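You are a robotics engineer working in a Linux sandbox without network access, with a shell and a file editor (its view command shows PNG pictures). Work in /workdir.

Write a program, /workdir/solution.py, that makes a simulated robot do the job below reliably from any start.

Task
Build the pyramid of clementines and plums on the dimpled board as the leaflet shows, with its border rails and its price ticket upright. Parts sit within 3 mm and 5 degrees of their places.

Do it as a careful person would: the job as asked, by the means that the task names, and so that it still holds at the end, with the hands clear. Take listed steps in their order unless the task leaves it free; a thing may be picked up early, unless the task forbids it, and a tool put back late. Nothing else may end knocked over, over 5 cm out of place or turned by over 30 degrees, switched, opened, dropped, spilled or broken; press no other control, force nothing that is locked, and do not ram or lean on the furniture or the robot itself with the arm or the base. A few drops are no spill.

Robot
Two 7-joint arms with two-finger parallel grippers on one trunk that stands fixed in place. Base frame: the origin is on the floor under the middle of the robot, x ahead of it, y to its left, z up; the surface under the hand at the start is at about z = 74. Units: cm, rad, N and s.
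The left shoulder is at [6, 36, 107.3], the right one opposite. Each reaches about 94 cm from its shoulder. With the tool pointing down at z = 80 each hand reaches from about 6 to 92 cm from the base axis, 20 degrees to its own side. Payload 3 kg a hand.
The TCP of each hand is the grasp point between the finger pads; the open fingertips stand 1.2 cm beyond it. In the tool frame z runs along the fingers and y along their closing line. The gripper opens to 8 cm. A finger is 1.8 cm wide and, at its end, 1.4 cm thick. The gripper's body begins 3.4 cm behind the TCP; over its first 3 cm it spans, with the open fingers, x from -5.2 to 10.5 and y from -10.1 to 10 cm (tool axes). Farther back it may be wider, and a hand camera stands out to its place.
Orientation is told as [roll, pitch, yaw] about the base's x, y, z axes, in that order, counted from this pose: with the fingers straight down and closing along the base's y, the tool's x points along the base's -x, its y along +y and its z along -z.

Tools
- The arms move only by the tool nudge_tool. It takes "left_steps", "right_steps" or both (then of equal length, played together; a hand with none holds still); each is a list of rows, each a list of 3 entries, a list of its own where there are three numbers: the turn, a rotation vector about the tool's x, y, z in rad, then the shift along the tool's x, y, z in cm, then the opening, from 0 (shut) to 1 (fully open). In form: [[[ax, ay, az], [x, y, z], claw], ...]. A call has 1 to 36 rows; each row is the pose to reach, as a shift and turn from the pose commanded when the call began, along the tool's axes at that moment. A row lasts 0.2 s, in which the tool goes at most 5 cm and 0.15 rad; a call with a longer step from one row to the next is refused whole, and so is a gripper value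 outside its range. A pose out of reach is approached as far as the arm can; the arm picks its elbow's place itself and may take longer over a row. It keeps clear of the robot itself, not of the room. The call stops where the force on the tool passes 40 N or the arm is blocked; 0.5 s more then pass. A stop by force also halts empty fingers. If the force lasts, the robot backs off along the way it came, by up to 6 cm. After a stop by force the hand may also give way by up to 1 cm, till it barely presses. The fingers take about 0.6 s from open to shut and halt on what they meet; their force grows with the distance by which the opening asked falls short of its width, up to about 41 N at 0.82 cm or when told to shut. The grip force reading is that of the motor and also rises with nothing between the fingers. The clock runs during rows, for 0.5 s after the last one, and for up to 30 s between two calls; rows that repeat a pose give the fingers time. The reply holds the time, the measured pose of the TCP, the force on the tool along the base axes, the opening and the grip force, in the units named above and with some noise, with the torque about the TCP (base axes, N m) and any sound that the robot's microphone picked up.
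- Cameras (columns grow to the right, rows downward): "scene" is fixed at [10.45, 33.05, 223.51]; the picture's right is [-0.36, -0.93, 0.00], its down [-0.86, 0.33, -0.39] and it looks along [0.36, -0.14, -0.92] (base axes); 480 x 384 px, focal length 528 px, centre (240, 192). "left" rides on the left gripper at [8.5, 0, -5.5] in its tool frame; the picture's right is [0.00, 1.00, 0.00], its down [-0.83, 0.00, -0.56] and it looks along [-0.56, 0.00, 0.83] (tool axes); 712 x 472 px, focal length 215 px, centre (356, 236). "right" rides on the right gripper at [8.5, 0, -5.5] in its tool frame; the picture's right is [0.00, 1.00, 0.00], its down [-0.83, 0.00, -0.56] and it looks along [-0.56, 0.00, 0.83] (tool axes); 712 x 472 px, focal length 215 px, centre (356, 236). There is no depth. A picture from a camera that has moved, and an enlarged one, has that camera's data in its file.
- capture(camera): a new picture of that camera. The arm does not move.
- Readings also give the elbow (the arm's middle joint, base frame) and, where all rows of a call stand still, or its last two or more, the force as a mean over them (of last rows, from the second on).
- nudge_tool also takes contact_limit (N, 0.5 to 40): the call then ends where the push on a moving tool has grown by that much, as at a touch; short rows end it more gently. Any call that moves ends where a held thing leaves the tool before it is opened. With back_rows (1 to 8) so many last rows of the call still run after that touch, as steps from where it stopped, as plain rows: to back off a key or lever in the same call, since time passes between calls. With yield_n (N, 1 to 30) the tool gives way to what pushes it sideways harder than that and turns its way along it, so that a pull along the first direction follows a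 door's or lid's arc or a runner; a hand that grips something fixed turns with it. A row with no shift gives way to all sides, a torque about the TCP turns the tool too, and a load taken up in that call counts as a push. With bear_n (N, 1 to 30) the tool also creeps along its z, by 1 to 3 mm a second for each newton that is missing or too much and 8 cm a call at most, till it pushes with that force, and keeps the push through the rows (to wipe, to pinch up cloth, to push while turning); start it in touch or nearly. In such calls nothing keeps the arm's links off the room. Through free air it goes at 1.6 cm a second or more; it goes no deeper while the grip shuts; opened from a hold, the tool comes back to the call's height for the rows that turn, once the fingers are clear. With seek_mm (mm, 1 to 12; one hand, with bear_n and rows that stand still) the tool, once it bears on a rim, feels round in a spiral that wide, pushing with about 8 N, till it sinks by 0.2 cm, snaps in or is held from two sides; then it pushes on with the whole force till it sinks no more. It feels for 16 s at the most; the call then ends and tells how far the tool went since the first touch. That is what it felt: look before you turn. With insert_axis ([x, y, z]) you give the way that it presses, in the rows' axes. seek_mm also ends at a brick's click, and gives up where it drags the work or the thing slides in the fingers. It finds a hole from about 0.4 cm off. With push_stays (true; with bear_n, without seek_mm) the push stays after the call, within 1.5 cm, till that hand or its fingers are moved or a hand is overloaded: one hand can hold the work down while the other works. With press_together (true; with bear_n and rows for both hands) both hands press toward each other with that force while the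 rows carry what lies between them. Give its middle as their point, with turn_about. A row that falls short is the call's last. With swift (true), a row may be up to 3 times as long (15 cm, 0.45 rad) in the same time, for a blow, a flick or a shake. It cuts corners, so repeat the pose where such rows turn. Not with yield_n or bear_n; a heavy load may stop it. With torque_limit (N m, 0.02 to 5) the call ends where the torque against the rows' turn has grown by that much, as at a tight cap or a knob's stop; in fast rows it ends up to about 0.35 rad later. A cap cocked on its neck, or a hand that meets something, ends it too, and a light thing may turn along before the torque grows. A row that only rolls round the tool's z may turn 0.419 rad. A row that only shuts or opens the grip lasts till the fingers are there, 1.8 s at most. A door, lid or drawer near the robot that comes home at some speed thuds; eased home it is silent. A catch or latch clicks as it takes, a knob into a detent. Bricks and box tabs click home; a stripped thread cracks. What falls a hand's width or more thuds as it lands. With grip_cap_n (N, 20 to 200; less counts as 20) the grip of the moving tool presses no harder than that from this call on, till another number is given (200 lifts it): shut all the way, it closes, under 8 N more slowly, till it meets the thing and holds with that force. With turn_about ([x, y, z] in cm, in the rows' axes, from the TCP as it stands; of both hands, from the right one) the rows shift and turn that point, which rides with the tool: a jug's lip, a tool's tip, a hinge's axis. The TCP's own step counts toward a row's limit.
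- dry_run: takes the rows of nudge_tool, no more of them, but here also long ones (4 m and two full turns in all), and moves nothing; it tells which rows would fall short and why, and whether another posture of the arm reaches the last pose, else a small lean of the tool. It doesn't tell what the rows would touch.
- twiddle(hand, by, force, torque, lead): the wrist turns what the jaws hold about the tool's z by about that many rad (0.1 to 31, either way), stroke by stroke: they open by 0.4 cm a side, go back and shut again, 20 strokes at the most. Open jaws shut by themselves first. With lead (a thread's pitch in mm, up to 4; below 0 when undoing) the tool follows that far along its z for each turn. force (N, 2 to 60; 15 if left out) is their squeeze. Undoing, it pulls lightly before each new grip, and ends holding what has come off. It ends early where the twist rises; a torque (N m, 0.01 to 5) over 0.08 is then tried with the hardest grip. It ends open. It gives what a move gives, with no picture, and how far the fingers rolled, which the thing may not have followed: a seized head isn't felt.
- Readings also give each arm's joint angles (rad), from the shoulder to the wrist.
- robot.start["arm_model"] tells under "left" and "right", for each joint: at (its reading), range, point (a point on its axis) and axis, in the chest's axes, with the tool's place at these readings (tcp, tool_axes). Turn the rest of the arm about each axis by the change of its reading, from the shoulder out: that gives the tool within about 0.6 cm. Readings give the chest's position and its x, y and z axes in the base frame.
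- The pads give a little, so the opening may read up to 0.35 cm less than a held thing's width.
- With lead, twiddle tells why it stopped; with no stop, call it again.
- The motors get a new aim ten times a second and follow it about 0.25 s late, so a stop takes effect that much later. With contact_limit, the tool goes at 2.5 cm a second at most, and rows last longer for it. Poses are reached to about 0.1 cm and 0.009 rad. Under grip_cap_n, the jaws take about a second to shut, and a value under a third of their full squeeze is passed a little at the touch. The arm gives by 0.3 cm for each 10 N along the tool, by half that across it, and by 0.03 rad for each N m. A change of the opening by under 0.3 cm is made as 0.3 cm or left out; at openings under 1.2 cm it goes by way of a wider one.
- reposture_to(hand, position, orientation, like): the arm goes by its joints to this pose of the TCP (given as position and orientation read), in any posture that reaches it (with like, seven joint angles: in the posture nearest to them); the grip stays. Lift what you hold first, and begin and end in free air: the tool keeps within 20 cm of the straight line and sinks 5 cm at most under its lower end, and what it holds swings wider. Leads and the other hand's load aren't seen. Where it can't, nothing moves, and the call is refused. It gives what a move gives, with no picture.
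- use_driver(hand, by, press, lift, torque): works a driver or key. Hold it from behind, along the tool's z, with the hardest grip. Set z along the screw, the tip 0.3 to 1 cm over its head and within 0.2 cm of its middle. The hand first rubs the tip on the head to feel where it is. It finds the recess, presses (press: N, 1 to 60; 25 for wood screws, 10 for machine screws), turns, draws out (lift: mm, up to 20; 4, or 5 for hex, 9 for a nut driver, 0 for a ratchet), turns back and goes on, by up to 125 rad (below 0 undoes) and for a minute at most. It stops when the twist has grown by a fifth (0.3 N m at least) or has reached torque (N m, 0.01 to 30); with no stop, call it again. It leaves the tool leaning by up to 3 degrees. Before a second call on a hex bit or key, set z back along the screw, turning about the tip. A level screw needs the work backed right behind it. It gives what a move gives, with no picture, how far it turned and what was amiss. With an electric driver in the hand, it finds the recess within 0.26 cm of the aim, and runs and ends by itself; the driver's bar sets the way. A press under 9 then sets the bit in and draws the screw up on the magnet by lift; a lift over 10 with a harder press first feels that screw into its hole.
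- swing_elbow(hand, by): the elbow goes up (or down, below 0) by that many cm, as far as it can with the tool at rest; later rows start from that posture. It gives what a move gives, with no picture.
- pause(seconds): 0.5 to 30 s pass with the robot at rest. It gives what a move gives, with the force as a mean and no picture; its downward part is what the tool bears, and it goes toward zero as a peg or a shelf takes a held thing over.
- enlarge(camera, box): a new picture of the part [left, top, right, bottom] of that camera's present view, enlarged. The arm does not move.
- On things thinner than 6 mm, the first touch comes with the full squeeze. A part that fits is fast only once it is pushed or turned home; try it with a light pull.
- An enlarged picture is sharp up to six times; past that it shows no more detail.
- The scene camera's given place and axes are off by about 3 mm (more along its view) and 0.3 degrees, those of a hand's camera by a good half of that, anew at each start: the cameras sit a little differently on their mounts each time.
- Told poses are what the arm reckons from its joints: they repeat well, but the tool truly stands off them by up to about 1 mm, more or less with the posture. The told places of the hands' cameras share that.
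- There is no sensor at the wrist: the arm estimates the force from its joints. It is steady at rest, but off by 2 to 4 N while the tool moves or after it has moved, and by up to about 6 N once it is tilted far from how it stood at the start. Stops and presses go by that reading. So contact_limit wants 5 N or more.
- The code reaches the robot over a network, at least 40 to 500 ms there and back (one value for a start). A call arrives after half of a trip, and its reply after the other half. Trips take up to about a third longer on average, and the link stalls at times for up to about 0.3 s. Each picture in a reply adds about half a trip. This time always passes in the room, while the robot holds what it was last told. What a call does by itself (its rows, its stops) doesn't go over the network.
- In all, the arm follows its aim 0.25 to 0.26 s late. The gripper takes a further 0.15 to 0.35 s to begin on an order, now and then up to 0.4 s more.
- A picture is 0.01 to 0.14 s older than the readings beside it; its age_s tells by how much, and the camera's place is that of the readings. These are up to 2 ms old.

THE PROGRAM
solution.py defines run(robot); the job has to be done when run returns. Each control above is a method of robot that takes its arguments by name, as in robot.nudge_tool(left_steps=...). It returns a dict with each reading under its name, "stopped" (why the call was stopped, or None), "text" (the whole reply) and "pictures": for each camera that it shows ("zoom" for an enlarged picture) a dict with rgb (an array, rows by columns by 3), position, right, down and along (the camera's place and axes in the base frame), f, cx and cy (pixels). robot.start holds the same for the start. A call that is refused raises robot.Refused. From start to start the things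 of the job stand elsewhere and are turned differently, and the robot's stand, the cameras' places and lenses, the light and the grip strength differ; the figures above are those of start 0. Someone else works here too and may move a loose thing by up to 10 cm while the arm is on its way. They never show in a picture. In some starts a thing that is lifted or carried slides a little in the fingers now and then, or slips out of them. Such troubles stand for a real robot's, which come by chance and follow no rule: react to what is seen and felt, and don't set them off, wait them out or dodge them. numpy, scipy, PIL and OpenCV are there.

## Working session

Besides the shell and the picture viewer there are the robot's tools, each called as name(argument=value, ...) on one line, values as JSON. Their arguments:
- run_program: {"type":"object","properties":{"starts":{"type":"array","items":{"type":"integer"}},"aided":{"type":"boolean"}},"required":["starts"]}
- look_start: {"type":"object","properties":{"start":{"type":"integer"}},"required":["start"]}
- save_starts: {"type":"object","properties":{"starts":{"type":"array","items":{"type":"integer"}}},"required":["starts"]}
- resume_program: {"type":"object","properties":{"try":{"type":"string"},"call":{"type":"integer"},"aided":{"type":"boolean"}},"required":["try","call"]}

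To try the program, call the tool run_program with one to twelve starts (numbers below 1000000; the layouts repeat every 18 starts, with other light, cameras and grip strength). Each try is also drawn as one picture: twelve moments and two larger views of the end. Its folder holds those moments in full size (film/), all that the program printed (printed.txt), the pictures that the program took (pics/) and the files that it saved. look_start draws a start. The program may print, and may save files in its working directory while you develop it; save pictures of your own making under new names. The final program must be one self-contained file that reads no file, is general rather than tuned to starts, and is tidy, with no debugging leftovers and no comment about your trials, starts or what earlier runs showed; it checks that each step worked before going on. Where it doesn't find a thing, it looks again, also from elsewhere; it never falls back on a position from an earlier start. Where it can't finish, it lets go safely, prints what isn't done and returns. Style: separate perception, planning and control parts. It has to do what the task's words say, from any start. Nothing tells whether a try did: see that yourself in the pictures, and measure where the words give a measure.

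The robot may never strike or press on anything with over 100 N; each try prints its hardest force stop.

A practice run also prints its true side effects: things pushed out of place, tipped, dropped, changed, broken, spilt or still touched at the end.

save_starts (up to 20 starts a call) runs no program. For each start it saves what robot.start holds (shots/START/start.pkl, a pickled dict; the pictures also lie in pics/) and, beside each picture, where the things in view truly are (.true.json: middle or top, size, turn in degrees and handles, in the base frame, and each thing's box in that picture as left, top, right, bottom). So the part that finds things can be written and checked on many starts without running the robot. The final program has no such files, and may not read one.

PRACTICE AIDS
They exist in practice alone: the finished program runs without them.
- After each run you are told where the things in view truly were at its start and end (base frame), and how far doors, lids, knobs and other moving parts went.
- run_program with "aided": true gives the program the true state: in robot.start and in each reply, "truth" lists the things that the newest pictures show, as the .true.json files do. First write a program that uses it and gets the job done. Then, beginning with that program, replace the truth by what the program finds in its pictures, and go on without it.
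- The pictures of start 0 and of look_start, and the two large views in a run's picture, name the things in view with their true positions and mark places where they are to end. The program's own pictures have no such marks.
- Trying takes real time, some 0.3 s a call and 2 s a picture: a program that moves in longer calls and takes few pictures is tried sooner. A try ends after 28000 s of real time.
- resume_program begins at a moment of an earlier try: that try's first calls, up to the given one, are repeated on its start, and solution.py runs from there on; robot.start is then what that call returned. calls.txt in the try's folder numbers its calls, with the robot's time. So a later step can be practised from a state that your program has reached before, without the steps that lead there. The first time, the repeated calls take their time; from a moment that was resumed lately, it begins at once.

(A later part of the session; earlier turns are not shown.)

```bash
cd /workdir && cut -c1-190 runs/060_start336/log.txt | head -110; echo ...; cut -c1-190 runs/060_start336/log.txt | tail -60
```

```text
[92 0] == placed 3 setbacks 0 missing 0
[92 0]  seize white rail [ 58.   -38.35  76.45] yaw 83 lean [ 0. -0.] gap 4.0 hold [-0.3   0.    2.45] cost 1.00
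[95 286]   loose white rail 0.09 True [ 0.04  0.01 -0.  ]
[95 286] lost white rail [ 58.07 -38.04  74.  ]
[95 286] found [('white rail', [54.0, -37.3, 74.0], 3)]
[95 286] == placed 3 setbacks 1 missing 0
[95 286] lost white rail [ 53.98 -37.3   74.  ]
[95 286] == placed 3 setbacks 2 missing 1
[98 298] found [('white rail', [54.0, -37.3, 74.0], 3)]
[101 324]  slide [ 54.01 -37.27  77.25  -0.25   0.     0.  ] [1.5  0.   0.   0.35 0.   0.  ]
[102 327]    ! right changed by as much as was asked; the commanded pose now lies [] off [0.03 0.02 1.39] F [1.0, 1.0, -0.6] gap 7.97
[105 335] lost white rail [ 54.01 -37.27  74.  ]
[105 335] == placed 3 setbacks 3 missing 1
[107 337] found []
[107 337]   sits white rail 0.0 1.0 0.0 0.0
[109 360] found [('white rail', [49.8, -0.8, 77.4], 0)]
[109 360]  seize white rail [46.38 -0.8  80.27] yaw 0 lean [-1. -0.] gap 4.0 hold [-3.5  0.   2.8] cost 4.21
[113 388]   loose white rail 0.49 True [-0.14  1.6   0.03]
[113 388]  seize white rail [48.25  0.85 79.92] yaw -2 lean [-2. -0.] gap 4.0 hold [-1.5   0.    2.45] cost 0.01
[115 390]   loose white rail 0.75 True [ 0.41  0.34 -1.18]
[115 390]  seize white rail [48.49  1.21 78.64] yaw -2 lean [ 2. -0.] gap 4.0 hold [-1.5   0.    2.45] cost 0.21
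[117 392]   loose white rail 0.63 True [ 0.14  0.   -0.03]
[119 398]   gripped 1.93 45.2 [ 0.08 -0.02  0.01]
[120 400]  put [-9.4  0.   2.2] [50.02 19.87 78.56] yaw -2 lean [0. 0.] gap 2.7 hold [-1.5   0.    2.45] cost 0.00
[124 406]   held 0.92 [ 0.44 -0.09 -0.11] [0.02 1.83 0.21]
[124 406]  put [-9.4  0.   2.2] [49.47 19.93 78.69] yaw -2 lean [ 2. -0.] gap 2.7 hold [-1.94 -0.09  2.56] cost 0.02
[126 408]   held 0.92 [-0.03 -0.05  0.02] [ 0.01 -0.1   0.02]
[129 416]   held 0.98 [-0.06  0.07  0.01] [-0.01 -0.19 -0.03]
[129 416]   seated [-0.02  0.    0.14] 0.64
[132 419]   sits white rail 1.0 1.0 0.04 0.06
[132 419] == placed 4 setbacks 0 missing 0
[132 419]  seize clementine [54.18 30.01 77.77] yaw -45 lean [0. 0.] gap 7.2 hold [0.  0.  0.5] cost 0.29
[138 433]   gripped 4.61 15.3 [ 0.01  0.01 -0.02]
[139 435]  put [ 0.   -5.6   4.31] [45.47 10.75 78.96] yaw -17 lean [0. 0.] gap 5.6 hold [0.  0.  0.5] cost 0.36
[148 449] == placed 5 setbacks 0 missing 0
[148 449]  seize clementine [40.67 32.51 77.01] yaw -14 lean [0. 0.] gap 7.2 hold [0.  0.  0.5] cost 0.01
[155 465]   gripped 4.63 15.8 [-0.04 -0.03  0.03]
[156 466]  put [5.6  0.   4.31] [50.84  4.87 78.93] yaw -77 lean [0. 0.] gap 5.6 hold [0.  0.  0.5] cost 0.43
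[165 482] == placed 6 setbacks 0 missing 0
[165 482]  seize clementine [54.18 36.83 77.74] yaw -75 lean [0. 0.] gap 7.2 hold [0.  0.  0.5] cost 0.01
[170 496]   gripped 4.63 17.6 [0.04 0.   0.03]
[171 498]  put [-5.6   0.    4.31] [51.37 16.06 78.9 ] yaw -77 lean [0. 0.] gap 5.6 hold [0.  0.  0.5] cost 0.11
[179 511] == placed 7 setbacks 0 missing 0
[179 511]  seize clementine [61.03 43.59 77.69] yaw -75 lean [0. 0.] gap 7.2 hold [0.  0.  0.5] cost 0.01
[185 526]   gripped 4.68 15.8 [0.05 0.01 0.05]
[186 527]  put [0.   5.6  4.31] [56.68 10.21 78.9 ] yaw -17 lean [0. 0.] gap 5.6 hold [0.  0.  0.5] cost 0.42
[190 535]   board 0.73 [-0.01  0.02  0.03] 0.02
[195 544]   board 0.74 [-0.    0.   -0.02] -0.01
[195 544] == placed 8 setbacks 0 missing 0
[195 544]  seize clementine [39.36 42.14 77.02] yaw -14 lean [0. 0.] gap 7.2 hold [0.  0.  0.5] cost 0.13
[202 561]   gripped 4.61 14.4 [-0.07  0.03  0.04]
[203 562]  put [ 5.6  -5.6   4.31] [45.35  5.25 79.8 ] yaw -47 lean [-12. -11.] gap 5.6 hold [0.  0.  0.5] cost 1.97
[206 570]  put [ 5.6  -5.6   4.31] [45.2   5.31 80.84] yaw -47 lean [0. 0.] gap 5.6 hold [-0.18 -0.08  0.61] cost 2.24
[213 582] == placed 9 setbacks 0 missing 0
[213 582]  seize clementine [43.05 56.97 76.94] yaw -45 lean [0. 0.] gap 7.2 hold [0.  0.  0.5] cost 0.01
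[219 599]   gripped 4.68 15.1 [-0.04 -0.01  0.08]
[220 601]  put [-5.6  -5.6   4.31] [45.78 16.34 80.71] yaw -47 lean [0. 0.] gap 5.6 hold [0.  0.  0.5] cost 1.93
[228 617] == placed 10 setbacks 0 missing 0
[228 617]  seize clementine [77.04 46.69 77.  ] yaw -14 lean [0. 0.] gap 7.2 hold [0.  0.  0.5] cost 0.27
[234 635]   gripped 4.63 16.3 [ 0.   -0.02 -0.04]
[235 637]  put [0.   0.   4.31] [51.07 10.44 78.92] yaw -47 lean [0. 0.] gap 5.6 hold [0.  0.  0.5] cost 0.38
[244 657]   board 0.85 [0.03 0.05 0.  ] 0.01
[244 657] == placed 11 setbacks 0 missing 0
[244 657]  seize clementine [77.45 56.98 76.94] yaw 0 lean [0. 0.] gap 7.2 hold [0.  0.  0.5] cost 0.30
[252 692]   gripped 4.63 15.8 [ 0.05 -0.01  0.03]
[253 694]  put [5.6  5.6  4.31] [56.37  4.71 80.19] yaw 42 lean [ 11. -12.] gap 5.6 hold [0.  0.  0.5] cost 2.11
[258 708]   board 0.56 [-0.02 -0.02  0.  ] 0.03
[263 718]   board 0.6 [-0.02 -0.02  0.03] 0.02
[263 718] == placed 12 setbacks 0 missing 0
[263 718]  seize clementine [51.67 61.63 76.86] yaw 45 lean [0. 0.] gap 7.2 hold [0.  0.  0.5] cost 0.23
[271 738]   gripped 4.68 16.2 [ 0.04  0.   -0.01]
[272 739]  put [-5.6   5.6   4.31] [56.96 15.85 80.74] yaw 42 lean [0. 0.] gap 5.6 hold [0.  0.  0.5] cost 1.93
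[276 749]   board 0.77 [-0.01  0.   -0.04] -0.04
[281 758]   board 0.77 [-0.01  0.01 -0.02] 0.07
[281 758] == placed 13 setbacks 0 missing 0
[281 758]  seize plum [ 58.97 -12.06  76.8 ] yaw 0 lean [0. 0.] gap 7.2 hold [0.  0.  0.5] cost 0.00
[288 781]   gripped 4.56 14.3 [-0.01  0.03  0.  ]
[289 782]  put [ 2.8  -2.8   7.27] [48.18  7.87 81.82] yaw -2 lean [0. 0.] gap 5.6 hold [0.  0.  0.5] cost 0.11
[296 795]   board 0.84 [-0.   -0.03  0.02] -0.02
[296 795]   sits plum 1.0 0.86 0.33 0.0
[296 795] == placed 14 setbacks 0 missing 0
[296 795]  seize plum [ 76.2  -26.37  77.16] yaw 0 lean [0. 0.] gap 7.2 hold [0.  0.  0.5] cost 0.00
[300 806]   loose plum 0.98 True [ 0.46 -0.09 -0.23]
[303 815]   gripped 4.62 16.6 [ 0.03 -0.08  0.02]
[304 816]  put [-2.8  -2.8   7.27] [48.58 13.44 81.87] yaw 87 lean [0. 0.] gap 5.6 hold [0.  0.  0.5] cost 0.48
[308 827]   board 0.7 [ 0.05  0.04 -0.01] -0.09
[313 836]   board 0.71 [-0.04  0.02 -0.  ] 0.06
[313 836] == placed 15 setbacks 0 missing 0
[313 836]  seize plum [ 66.36 -41.79  76.93] yaw -59 lean [0. 0.] gap 7.2 hold [0.  0.  0.5] cost 0.51
[321 857]   gripped 4.63 16.2 [-0.    0.06  0.  ]
[322 859]  put [2.8  2.8  7.27] [54.01  7.61 81.86] yaw -2 lean [0. 0.] gap 5.6 hold [0.  0.  0.5] cost 0.42
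[325 867]   board 0.53 [ 0.01  0.   -0.  ] 0.17
[327 870]   guesses [0.77, 0.22, 0.19]
[327 870]   find board 0.77 [51.33 10.51 74.  ] -92.34
[327 870]  put [2.8  2.8  7.27] [53.96  7.63 81.87] yaw -2 lean [0. 0.] gap 5.6 hold [-0.06 -0.03  0.51] cost 0.33
[329 874]   board 0.56 [-0.01  0.06 -0.01] 0.18
[334 883]   board 0.57 [ 0.01 -0.09 -0.01] -0.04
[334 883]   sits plum 0.95 0.8 0.26 0.0
[334 883] == placed 16 setbacks 0 missing 0
[334 883]  seize plum [ 75.85 -15.15  76.92] yaw 51 lean [21. 22.] gap 7.9 hold [-0.09  0.72  0.64] cost 2.94
[342 906]   gripped 4.56 15.3 [-0.08  0.02  0.08]
[345 914]  put [-2.8   2.8   7.27] [54.14 13.14 82.58] yaw 42 lean [0. 0.] gap 5.6 hold [-0.09  0.    0.64] cost 0.97
[349 923]   board 0.63 [-0.    0.02 -0.  ] -0.18
[354 932]   board 0.65 [ 0.01 -0.01 -0.  ] 0.07
[354 932]   sits plum 0.91 0.69 0.23 0.0
[354 932] == placed 17 setbacks 0 missing 0
[354 932]  seize clementine [62.12 63.07 76.9 ] yaw 59 lean [0. 0.] gap 7.2 hold [0.  0.  0.5] cost 0.33
[361 956]   gripped 4.61 14.8 [-0.01 -0.02 -0.  ]
[362 958]  put [ 0.    0.   10.22] [51.32 10.51 84.8 ] yaw -2 lean [0. 0.] gap 5.6 hold [0.  0.  0.5] cost 0.43
[365 966]   board 0.79 [ 0.03 -0.21 -0.01] -0.38
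...
[394 1022] == placed 19 setbacks 0 missing 0
[399 1033]   board 0.72 [0.   0.02 0.02] 0.02
[399 1033]   board 0.77 [-0.02  0.02  0.01] 0.0
[399 1033]   sits plum 0.95 0.89 0.28 0.0
[399 1033]   sits white rail 0.29 0.0 0.17 0.17
[399 1033] lost white rail [50.71  1.08 76.2 ]
[399 1033]   sits ticket 0.62 0.88 0.05 0.68
[399 1033]   sits white rail 0.92 0.97 0.31 0.51
[399 1033] == placed 18 setbacks 0 missing 1
[401 1036]   sits clementine 1.0 0.9 0.25 0.0
[401 1036]   sits plum 1.0 0.84 0.43 0.0
[401 1036]   sits ticket 0.91 0.92 0.05 0.89
[401 1036] found []
[401 1036]   sits white rail 0.33 0.0 0.22 0.05
[403 1055]   sits clementine 1.0 0.94 0.27 0.0
[403 1055]   sits plum 0.93 0.82 0.3 0.0
[403 1055]   sits ticket 0.98 0.99 0.02 0.54
[403 1055] found []
[403 1055]   sits white rail 0.27 0.0 0.14 0.44
[405 1071]   sits plum 0.92 0.87 0.44 0.0
[405 1071]   sits ticket 0.68 0.81 0.08 11.1
[405 1071] found []
[405 1071]   sits white rail 0.28 0.0 0.09 0.59
[409 1097] found []
[409 1097]   sits white rail 0.14 0.0 0.05 0.4
[411 1116] found [('white rail', [55.4, -37.4, 74.0], 3)]
[411 1116]  seize white rail [ 55.38 -30.9   76.1 ] yaw -89 lean [0. 0.] gap 4.8 hold [-6.5  0.   2.1] cost 1.80
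[414 1126]   loose white rail 1.0 True [-0.03  0.07  0.  ]
[416 1132]   gripped 2.72 45.0 [ 0.04 -0.04 -0.01]
[418 1134]   held 0.99 [-0.02  0.03  0.07] [ 0.   -0.42 -0.27]
[418 1134]  hand over 1 0 [44.28  0.74 98.74] yaw 0 lean [  0. -45.] gap 5.3 hold [-1.72  0.    2.45] cost -1.00
[425 1162]   gripped 1.93 45.1 [0.01 0.02 0.04]
[438 1199]   board 0.84 [ 0.   -0.06  0.02] -0.06
[438 1199]   sits plum 0.98 0.88 0.27 0.0
[438 1199]   sits ticket 0.58 0.92 0.1 1.43
[438 1199]   sits white rail 0.95 0.99 0.32 0.61
[438 1199] == placed 18 setbacks 1 missing 0
[438 1199] lost white rail [ 52.16 -16.98  74.  ]
[438 1199] == placed 18 setbacks 2 missing 1
[442 1213] found [('white rail', [52.3, -17.0, 74.0], 0)]
[444 1218] lost white rail [ 52.28 -17.02  74.  ]
[444 1218] == placed 18 setbacks 3 missing 1
[446 1242] found [('white rail', [52.3, -17.0, 74.0], 0)]
[448 1246] lost white rail [ 52.29 -17.01  74.  ]
[448 1246] == placed 18 setbacks 4 missing 1
[450 1271] found [('white rail', [52.3, -17.0, 74.0], 0)]
[452 1275] lost white rail [ 52.27 -17.02  74.  ]
[452 1275] == placed 18 setbacks 5 missing 1
[454 1302] found [('white rail', [52.3, -17.0, 74.0], 0)]
[456 1306] lost white rail [ 52.28 -17.02  74.  ]
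[456 1306] == placed 18 setbacks 6 missing 1
[458 1332] found [('white rail', [52.3, -17.0, 74.0], 0)]
[460 1336] lost white rail [ 52.3  -17.04  74.  ]
[460 1336] == placed 18 setbacks 7 missing 1
[462 1361] found [('white rail', [52.3, -17.0, 74.0], 0)]
[464 1365] lost white rail [ 52.31 -17.    74.  ]
[464 1365] == placed 18 setbacks 8 missing 1
[466 1390] found [('white rail', [52.3, -17.0, 74.0], 0)]
[468 1394] lost white rail [ 52.28 -17.02  74.  ]
Not finished: the white rail could not be put in its place.  Still to be placed: white rail.
```

View /workdir/runs/060_start336/film.png

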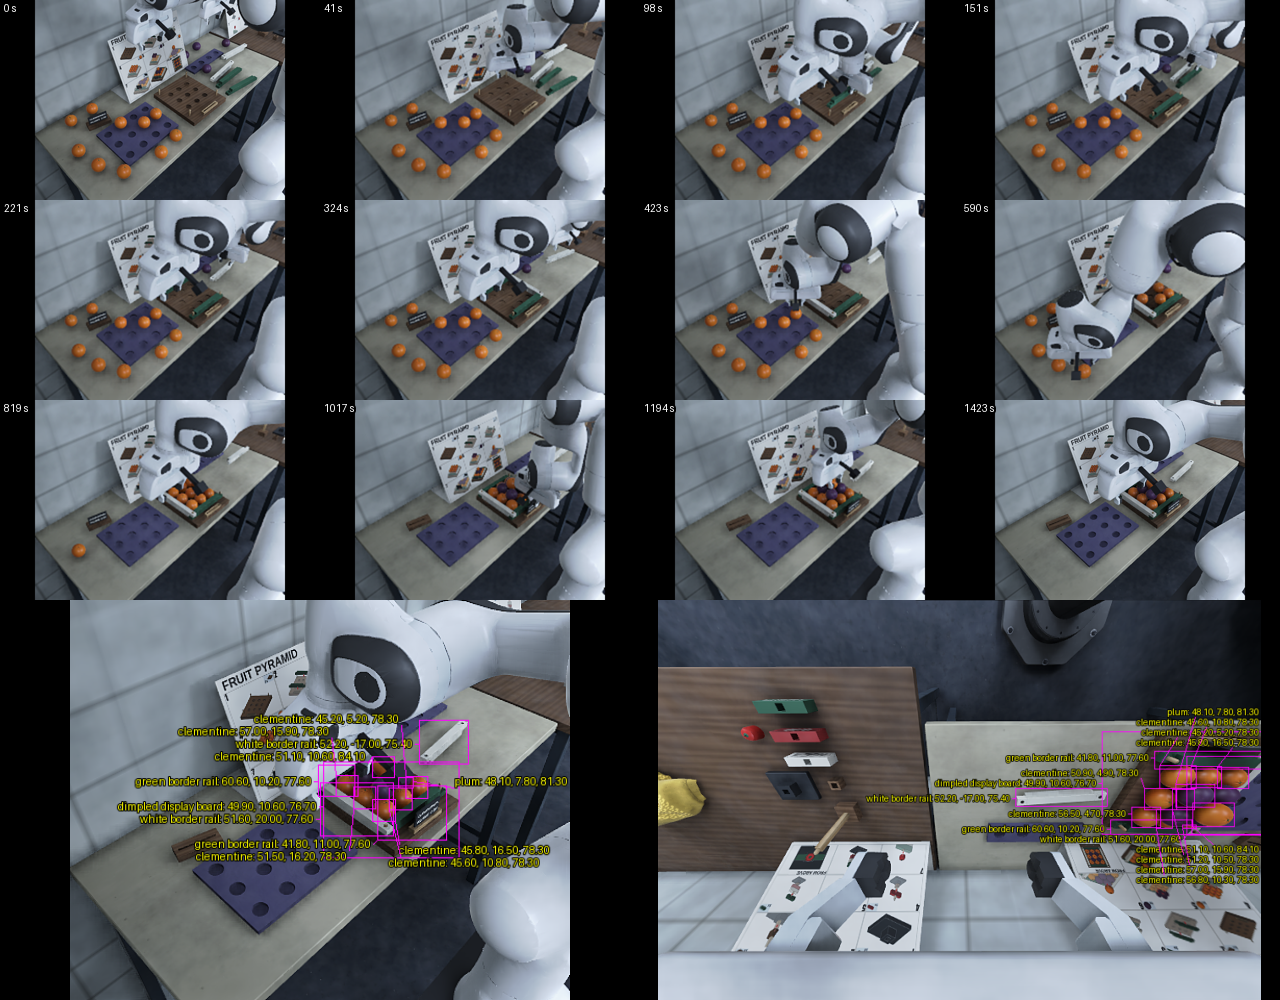

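```bash
cd /workdir && grep -n "def fit_rail" -A22 src/c_search.py; sed -n 1,64p src/c_search.py; cat dev/cap.py dev/show.py; ls runs/060_start336/pics | head -20; sed -n 115,140p runs/060_start336/calls.txt
```

```text
182:def fit_rail(kind, pose, rolls, views, others):
183-    """The rail at about this pose, with the one of the rolls that fits best, or None."""
184-    options = []
185-    for roll in rolls:
186-        rail = Thing(kind, pose, roll)
187-        support = refit(rail, views, others, freedom_of(rail), RAIL_NUDGES, (1.0,) + REACHES)
188-        margin = support - (0.55 if not roll and pose.p[2] == TABLE_Z else 0.8)
189-        if margin > 0 and could_lie(rail, others) and max(in_sight(rail, view, others) for view in views) > 0.45:
190-            options.append((support + 0.2 * margin, rail))
191-    return max(options, key=lambda option: option[0])[1] if options else None
192-
193-
194-def find_rails(kind, count, views, table, others, fallen):
195-    """Up to count rails of a kind, besides those among the others.  A fallen one may have rolled over or lie on something."""
196-    chart = table_chart(views, table, solids=[s for other in others if other.kind == "leaflet" for s in other.solids])
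197-    found = []
198-    for level, rolls in itertools.product((0, 1.3, 2.6, 4.6), ((0, 2), (1, 3))) if fallen else [(0, (0,))]:
199-        foot, top, side = TABLE_Z + level, height_of(kind, rolls[0]), height_of(kind, rolls[0] + 1) / 2
200-        length, holes = (RAIL_HALF, top) if kind == "white rail" and not rolls[0] else (RAIL_BODY, top / 2)
201-        bar = [(patch(both(length - 0.2), both(side - 0.2)), 1), (frame(both(RAIL_HALF), both(side), 0.4, 1.0), -0.6)]
202-        layers = [(chart.map(kind, foot + top), bar),
203-                  (chart.pits(foot + holes, HOLE_R * 1.1), [(np.array([[-PEG_AT, 0], [PEG_AT, 0]]), 0.3 * (not rolls[0]))])]
204-        for score, pose in chart.match(layers, degrees(0, 178, 2), foot, count + 4, 2.5):


# ======================================================================================================
# Perception: searching the table for things
# ======================================================================================================

SIDEWAYS = [(x, y, 0, 0, 0, 0) for x, y in ((1.2, 0), (-1.2, 0), (0, 1.2), (0, -1.2))]
RAIL_NUDGES = [(x, 0, 0, 0, 0, yaw) for x, yaw in ((1.2, 0), (-1.2, 0), (0, 0.06), (0, -0.06))]


class Chart:
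    """What some views show of level planes over a part of the room, as maps with rows along x."""

    def __init__(self, views, low, high, cell, solids=()):
        self.views, self.low, self.cell, self.solids = views, np.array(low, float), cell, solids
        self.x, self.y = np.meshgrid(np.arange(low[0], high[0], cell), np.arange(low[1], high[1], cell), indexing="ij")
        self.planes = {}

    def plane(self, z):
        if z not in self.planes:
            points = np.stack([self.x, self.y, np.full_like(self.x, z)], -1)
            self.planes[z] = []
            for view in self.views:
                coarse = view.sees(points[::2, ::2], self.solids)
                seen = coarse.repeat(2, 0).repeat(2, 1)[:self.x.shape[0], :self.x.shape[1]]
                weight = seen * (30 / norm(points - view.pose.p)) ** 4
                self.planes[z].append((view, view.project(points), weight))
        return self.planes[z]

    def map(self, name, z, unseen=0.0):
        total, weights = 1e-4 * unseen, 1e-4
        for view, pixels, weight in self.plane(z):
            total, weights = total + weight * view.shade(name, pixels), weights + weight
        return (total / weights).astype(np.float32)

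    def pits(self, z, radius):
        """How much darker a disc is than the ring around it."""
        light = self.map("light", z)
        return ramp(self.correlate(light, [(ring(1.5 * radius), 1), (ring(0.65 * radius), -1)]), 0.03, 0.3)

    def correlate(self, image, groups, yaw=0.0):
        """At each cell, the weighted sum of the image's means over groups of points around it."""
        size = int(max(norm(points).max() for points, _ in groups) / self.cell) + 2
        kernel = np.zeros((2 * size + 1, 2 * size + 1), np.float32)
        for points, weight in groups:
            cells = np.rint(points @ turn(Z * yaw)[:2, :2].T / self.cell).astype(int) + size
            np.add.at(kernel, (cells[:, 0], cells[:, 1]), weight / len(points))
        return cv2.filter2D(image.astype(np.float32), -1, kernel, borderType=cv2.BORDER_CONSTANT)

    def match(self, layers, yaws, z, count=1, apart=1.5):
        """The best level poses for a template of layers (map, groups), each with its score."""
        best, best_yaw = np.full(self.x.shape, -np.inf), np.zeros(self.x.shape)
        for yaw in yaws:
            score = sum(self.correlate(image, groups, yaw) for image, groups in layers)
            best_yaw[score > best] = yaw
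            best = np.maximum(best, score)
        found = []
        for _ in range(count):
            at = np.unravel_index(np.argmax(best), best.shape)
            found.append((float(best[at]), Pose.level(self.x[at], self.y[at], z, best_yaw[at])))
            best[np.hypot(self.x - self.x[at], self.y - self.y[at]) < apart] = -np.inf
        return found


import glob,os
def captures(run):
    calls=[int(l.split()[0]) for l in open(run+'/calls.txt') if 'capture' in l]
    pics=sorted((f[:-4] for f in glob.glob(run+'/pics/*.png') if not os.path.basename(f).startswith('000')),key=lambda f:int(os.path.basename(f).split('_')[0]))
    return dict(zip(calls[-len(pics):],pics))
import sys; sys.path.insert(0,'/workdir/dev')
from cap import captures
from PIL import Image, ImageDraw
run=sys.argv[1]; C=captures('/workdir/runs/'+run)
ims=[]
for n in sys.argv[2:]:
    k=min(C,key=lambda c:abs(c-int(n))); im=Image.open(C[k]+'.png').convert('RGB').rotate(180); ImageDraw.Draw(im).text((5,5),str(k),fill=(255,255,0)); ims.append(im)
cols=min(len(ims),2); W=Image.new('RGB',(712*cols,472*((len(ims)+1)//2)))
for i,im in enumerate(ims): W.paste(im,(712*(i%2),472*(i//2)))
W.save('/tmp/a.png')
146_right.json
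146_right.png
149_right.json
149_right.png
153_right.json
153_right.png
155_right.json
155_right.png
163_right.json
163_right.png
166_right.json
166_right.png
171_left.json
171_left.png
173_left.json
173_left.png
175_left.json
175_left.png
183_left.json
183_left.png
115 277.3 s nudge_tool
116 279.2 s nudge_tool
117 279.5 s capture
118 284.6 s nudge_tool
119 286.2 s nudge_tool
120 286.6 s capture
121 296.1 s nudge_tool
122 297.5 s nudge_tool
123 297.8 s capture
124 303.7 s nudge_tool
125 304.0 s capture
126 323.9 s nudge_tool
127 327.4 s nudge_tool
128 329.8 s pause
129 333.0 s nudge_tool
130 334.7 s nudge_tool
131 337.4 s nudge_tool
132 337.7 s capture
133 359.6 s nudge_tool
134 359.9 s capture
135 380.1 s nudge_tool
136 386.9 s nudge_tool
137 388.0 s nudge_tool
138 388.3 s capture
139 390.1 s nudge_tool
140 390.5 s capture
```

```bash
cd /workdir && python3 dev/show.py 060_start336 125 132 134 138; grep -n "def could_lie" -A16 src/*.py; grep -n "def in_sight" -A12 src/*.py; grep -n "def freedom_of" -A12 src/*.py;  grep -n "def refit" -A22 src/*.py; sed -n 234,262p src/c_search.py
```

```text
src/c_search.py:173:def could_lie(rail, others):
src/c_search.py-174-    """Whether a rail rests on the table or the board, and runs through neither the board nor the leaflet nor another rail."""
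src/c_search.py-175-    foot = rail.pose.out(np.linspace(-RAIL_BODY, RAIL_BODY, 9)[:, None] * X)
src/c_search.py-176-    solids = solids_of(other for other in others if other.kind in RAILS + ("board", "leaflet"))
src/c_search.py-177-    board = solids_of(other for other in others if other.kind == "board")
src/c_search.py-178-    rests = abs(foot[:, 2].min() - TABLE_Z) < 0.6 or any(solid.distance(foot).min() < 1.6 for solid in board)
src/c_search.py-179-    return rests and all(solid.distance(foot + Z * rail.height / 2).min() > 0.3 for solid in solids)
src/c_search.py-180-
src/c_search.py-181-
src/c_search.py-182-def fit_rail(kind, pose, rolls, views, others):
src/c_search.py-183-    """The rail at about this pose, with the one of the rolls that fits best, or None."""
src/c_search.py-184-    options = []
src/c_search.py-185-    for roll in rolls:
src/c_search.py-186-        rail = Thing(kind, pose, roll)
src/c_search.py-187-        support = refit(rail, views, others, freedom_of(rail), RAIL_NUDGES, (1.0,) + REACHES)
src/c_search.py-188-        margin = support - (0.55 if not roll and pose.p[2] == TABLE_Z else 0.8)
src/c_search.py-189-        if margin > 0 and could_lie(rail, others) and max(in_sight(rail, view, others) for view in views) > 0.45:
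src/c_search.py:167:def in_sight(thing, view, others):
src/c_search.py-168-    """The share of the thing's edges that a view shows."""
src/c_search.py-169-    points = thing.pose.out(edges_from(thing, view.pose.p)[:, 0])
src/c_search.py-170-    return view.sees(points, solids_of(others, thing)).mean()
src/c_search.py-171-
src/c_search.py-172-
src/c_search.py-173-def could_lie(rail, others):
src/c_search.py-174-    """Whether a rail rests on the table or the board, and runs through neither the board nor the leaflet nor another rail."""
src/c_search.py-175-    foot = rail.pose.out(np.linspace(-RAIL_BODY, RAIL_BODY, 9)[:, None] * X)
src/c_search.py-176-    solids = solids_of(other for other in others if other.kind in RAILS + ("board", "leaflet"))
src/c_search.py-177-    board = solids_of(other for other in others if other.kind == "board")
src/c_search.py-178-    rests = abs(foot[:, 2].min() - TABLE_Z) < 0.6 or any(solid.distance(foot).min() < 1.6 for solid in board)
src/c_search.py-179-    return rests and all(solid.distance(foot + Z * rail.height / 2).min() > 0.3 for solid in solids)
src/b_vision.py:251:def freedom_of(thing):
src/b_vision.py-252-    """How far a loose thing may well be off."""
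src/b_vision.py-253-    if thing.kind in FRUITS:
src/b_vision.py-254-        return (1, 1, 0.3) + NO_TURN
src/b_vision.py-255-    return PROPPED_UP if thing.kind in RAILS and abs(thing.pose.p[2] - TABLE_Z) > 0.05 else ON_A_LEVEL
src/b_vision.py-256-
src/b_vision.py-257-
src/b_vision.py-258-def carry(thing, riders, pose):
src/b_vision.py-259-    motion = pose @ thing.pose.inv()
src/b_vision.py-260-    for member in (thing, *riders):
src/b_vision.py-261-        member.pose = motion @ member.pose
src/b_vision.py-262-
src/b_vision.py-263-
src/b_vision.py:294:def refit(thing, views, others, freedom, nudges, reaches=REACHES, riders=()):
src/b_vision.py-295-    """Like fit, but starts again from nudged poses as long as the edges are not found well.  Keeps the best fit."""
src/b_vision.py-296-    best, start, pose = 0.0, thing.pose, thing.pose
src/b_vision.py-297-    for nudge in [np.zeros(6), *nudges]:
src/b_vision.py-298-        carry(thing, riders, start.changed(np.array(nudge, float)))
src/b_vision.py-299-        support, count = fit(thing, views, others, freedom, reaches, riders)
src/b_vision.py-300-        if count > 12 and support > best + 0.05:
src/b_vision.py-301-            best, pose = support, thing.pose
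src/b_vision.py-302-        if best > 0.75:
src/b_vision.py-303-            break
src/b_vision.py-304-    carry(thing, riders, pose)
src/b_vision.py-305-    return best
src/b_vision.py-306-
src/b_vision.py-307-
src/b_vision.py-308-def fit_edge_on(ticket, view, sunk):
src/b_vision.py-309-    """A ticket between the fingers is seen edge-on.  How it has slid and swung in its plane shows only in the steps of
src/b_vision.py-310-    brightness at its three corners in sight; no other step may lie between those, except at the pads.  Points of the
src/b_vision.py-311-    plane are complex numbers.  sunk is how deep it stands in a slot.  Returns the share of the corners that were found."""
src/b_vision.py-312-    grip, eye = (complex(*ticket.pose.into(point)[::2]) for point in (view.tool.p, view.pose.p))
src/b_vision.py-313-    near = np.sign(eye.real) * TICKET_HALF[0]
src/b_vision.py-314-    corners = np.array([complex(-near, TICKET_TOP), complex(near, TICKET_TOP), complex(near, sunk)])
src/b_vision.py-315-
src/b_vision.py-316-    def slid(points, slip):
def find_fruits(kind, count, views, table, others, fallen):
    """Up to count fruits of a kind, besides those among the others.  A fallen one may lie on something."""
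    chart = table_chart(views, table, 0.4, [s for other in others if other.kind == "leaflet" for s in other.solids])
    guesses = []
    for height in (2.8, 4.8, 7.2) if fallen else (2.8,):
        layers = [(chart.map(kind, TABLE_Z + height), [(disc(2.5), 1), (ring(3.4), -0.25)])]
        guesses += chart.match(layers, [0.0], TABLE_Z + height, 20, 3.0)
    found = []
    for score, pose in sorted(guesses, key=lambda guess: -guess[0]):
        known = [other for other in others + found if other.kind in FRUITS]
        if score < 0.45 or len(found) == count or any(norm(pose.p - other.pose.p) < 3.0 for other in known):
            continue
        fruit = Thing(kind, pose)
        support, number = fit(fruit, views, others + found, (1.0, 1.0, 1.0) + NO_TURN, (1.0,) + REACHES)
        if support > 0.5 and number > 15 and colour_share(fruit, views, others + found) > 0.6 \
                and fruit.pose.p[2] > TABLE_Z + 1.8 and all(norm(fruit.pose.p - other.pose.p) > 4.3 for other in known):
            found.append(fruit)
    return found


def find_ticket(views, table, others, enough):
    """The ticket and the holder that it stands in, if both show enough of their edges.  The ticket is told from a
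    shadow by its two lines of text."""
    chart = table_chart(views, table, solids=solids_of(others))
    x, y, foot = both(HOLDER_HALF[0]), both(HOLDER_HALF[1]), TABLE_Z + TICKET_FOOT
    text, blank = ([chart.map("light", foot + height) for height in lines] for lines in (TEXT_LINES, BLANK_LINES[1:]))
    face = [(patch(both(TICKET_HALF[0] - 0.5), (0, 0)), 1), (np.array([(end, 0) for end in both(TICKET_HALF[0] + 1.5)]), -0.5)]
    layers = [(chart.map("brown", TABLE_Z + HOLDER_TOP, 0.3), [(frame(x, y, -0.9, -0.1), 1), (frame(x, y, 1.0, 2.0), -1)]),
              (ramp(np.min(text, axis=0) - np.max(blank, axis=0), 0.0, 0.2), face),
```

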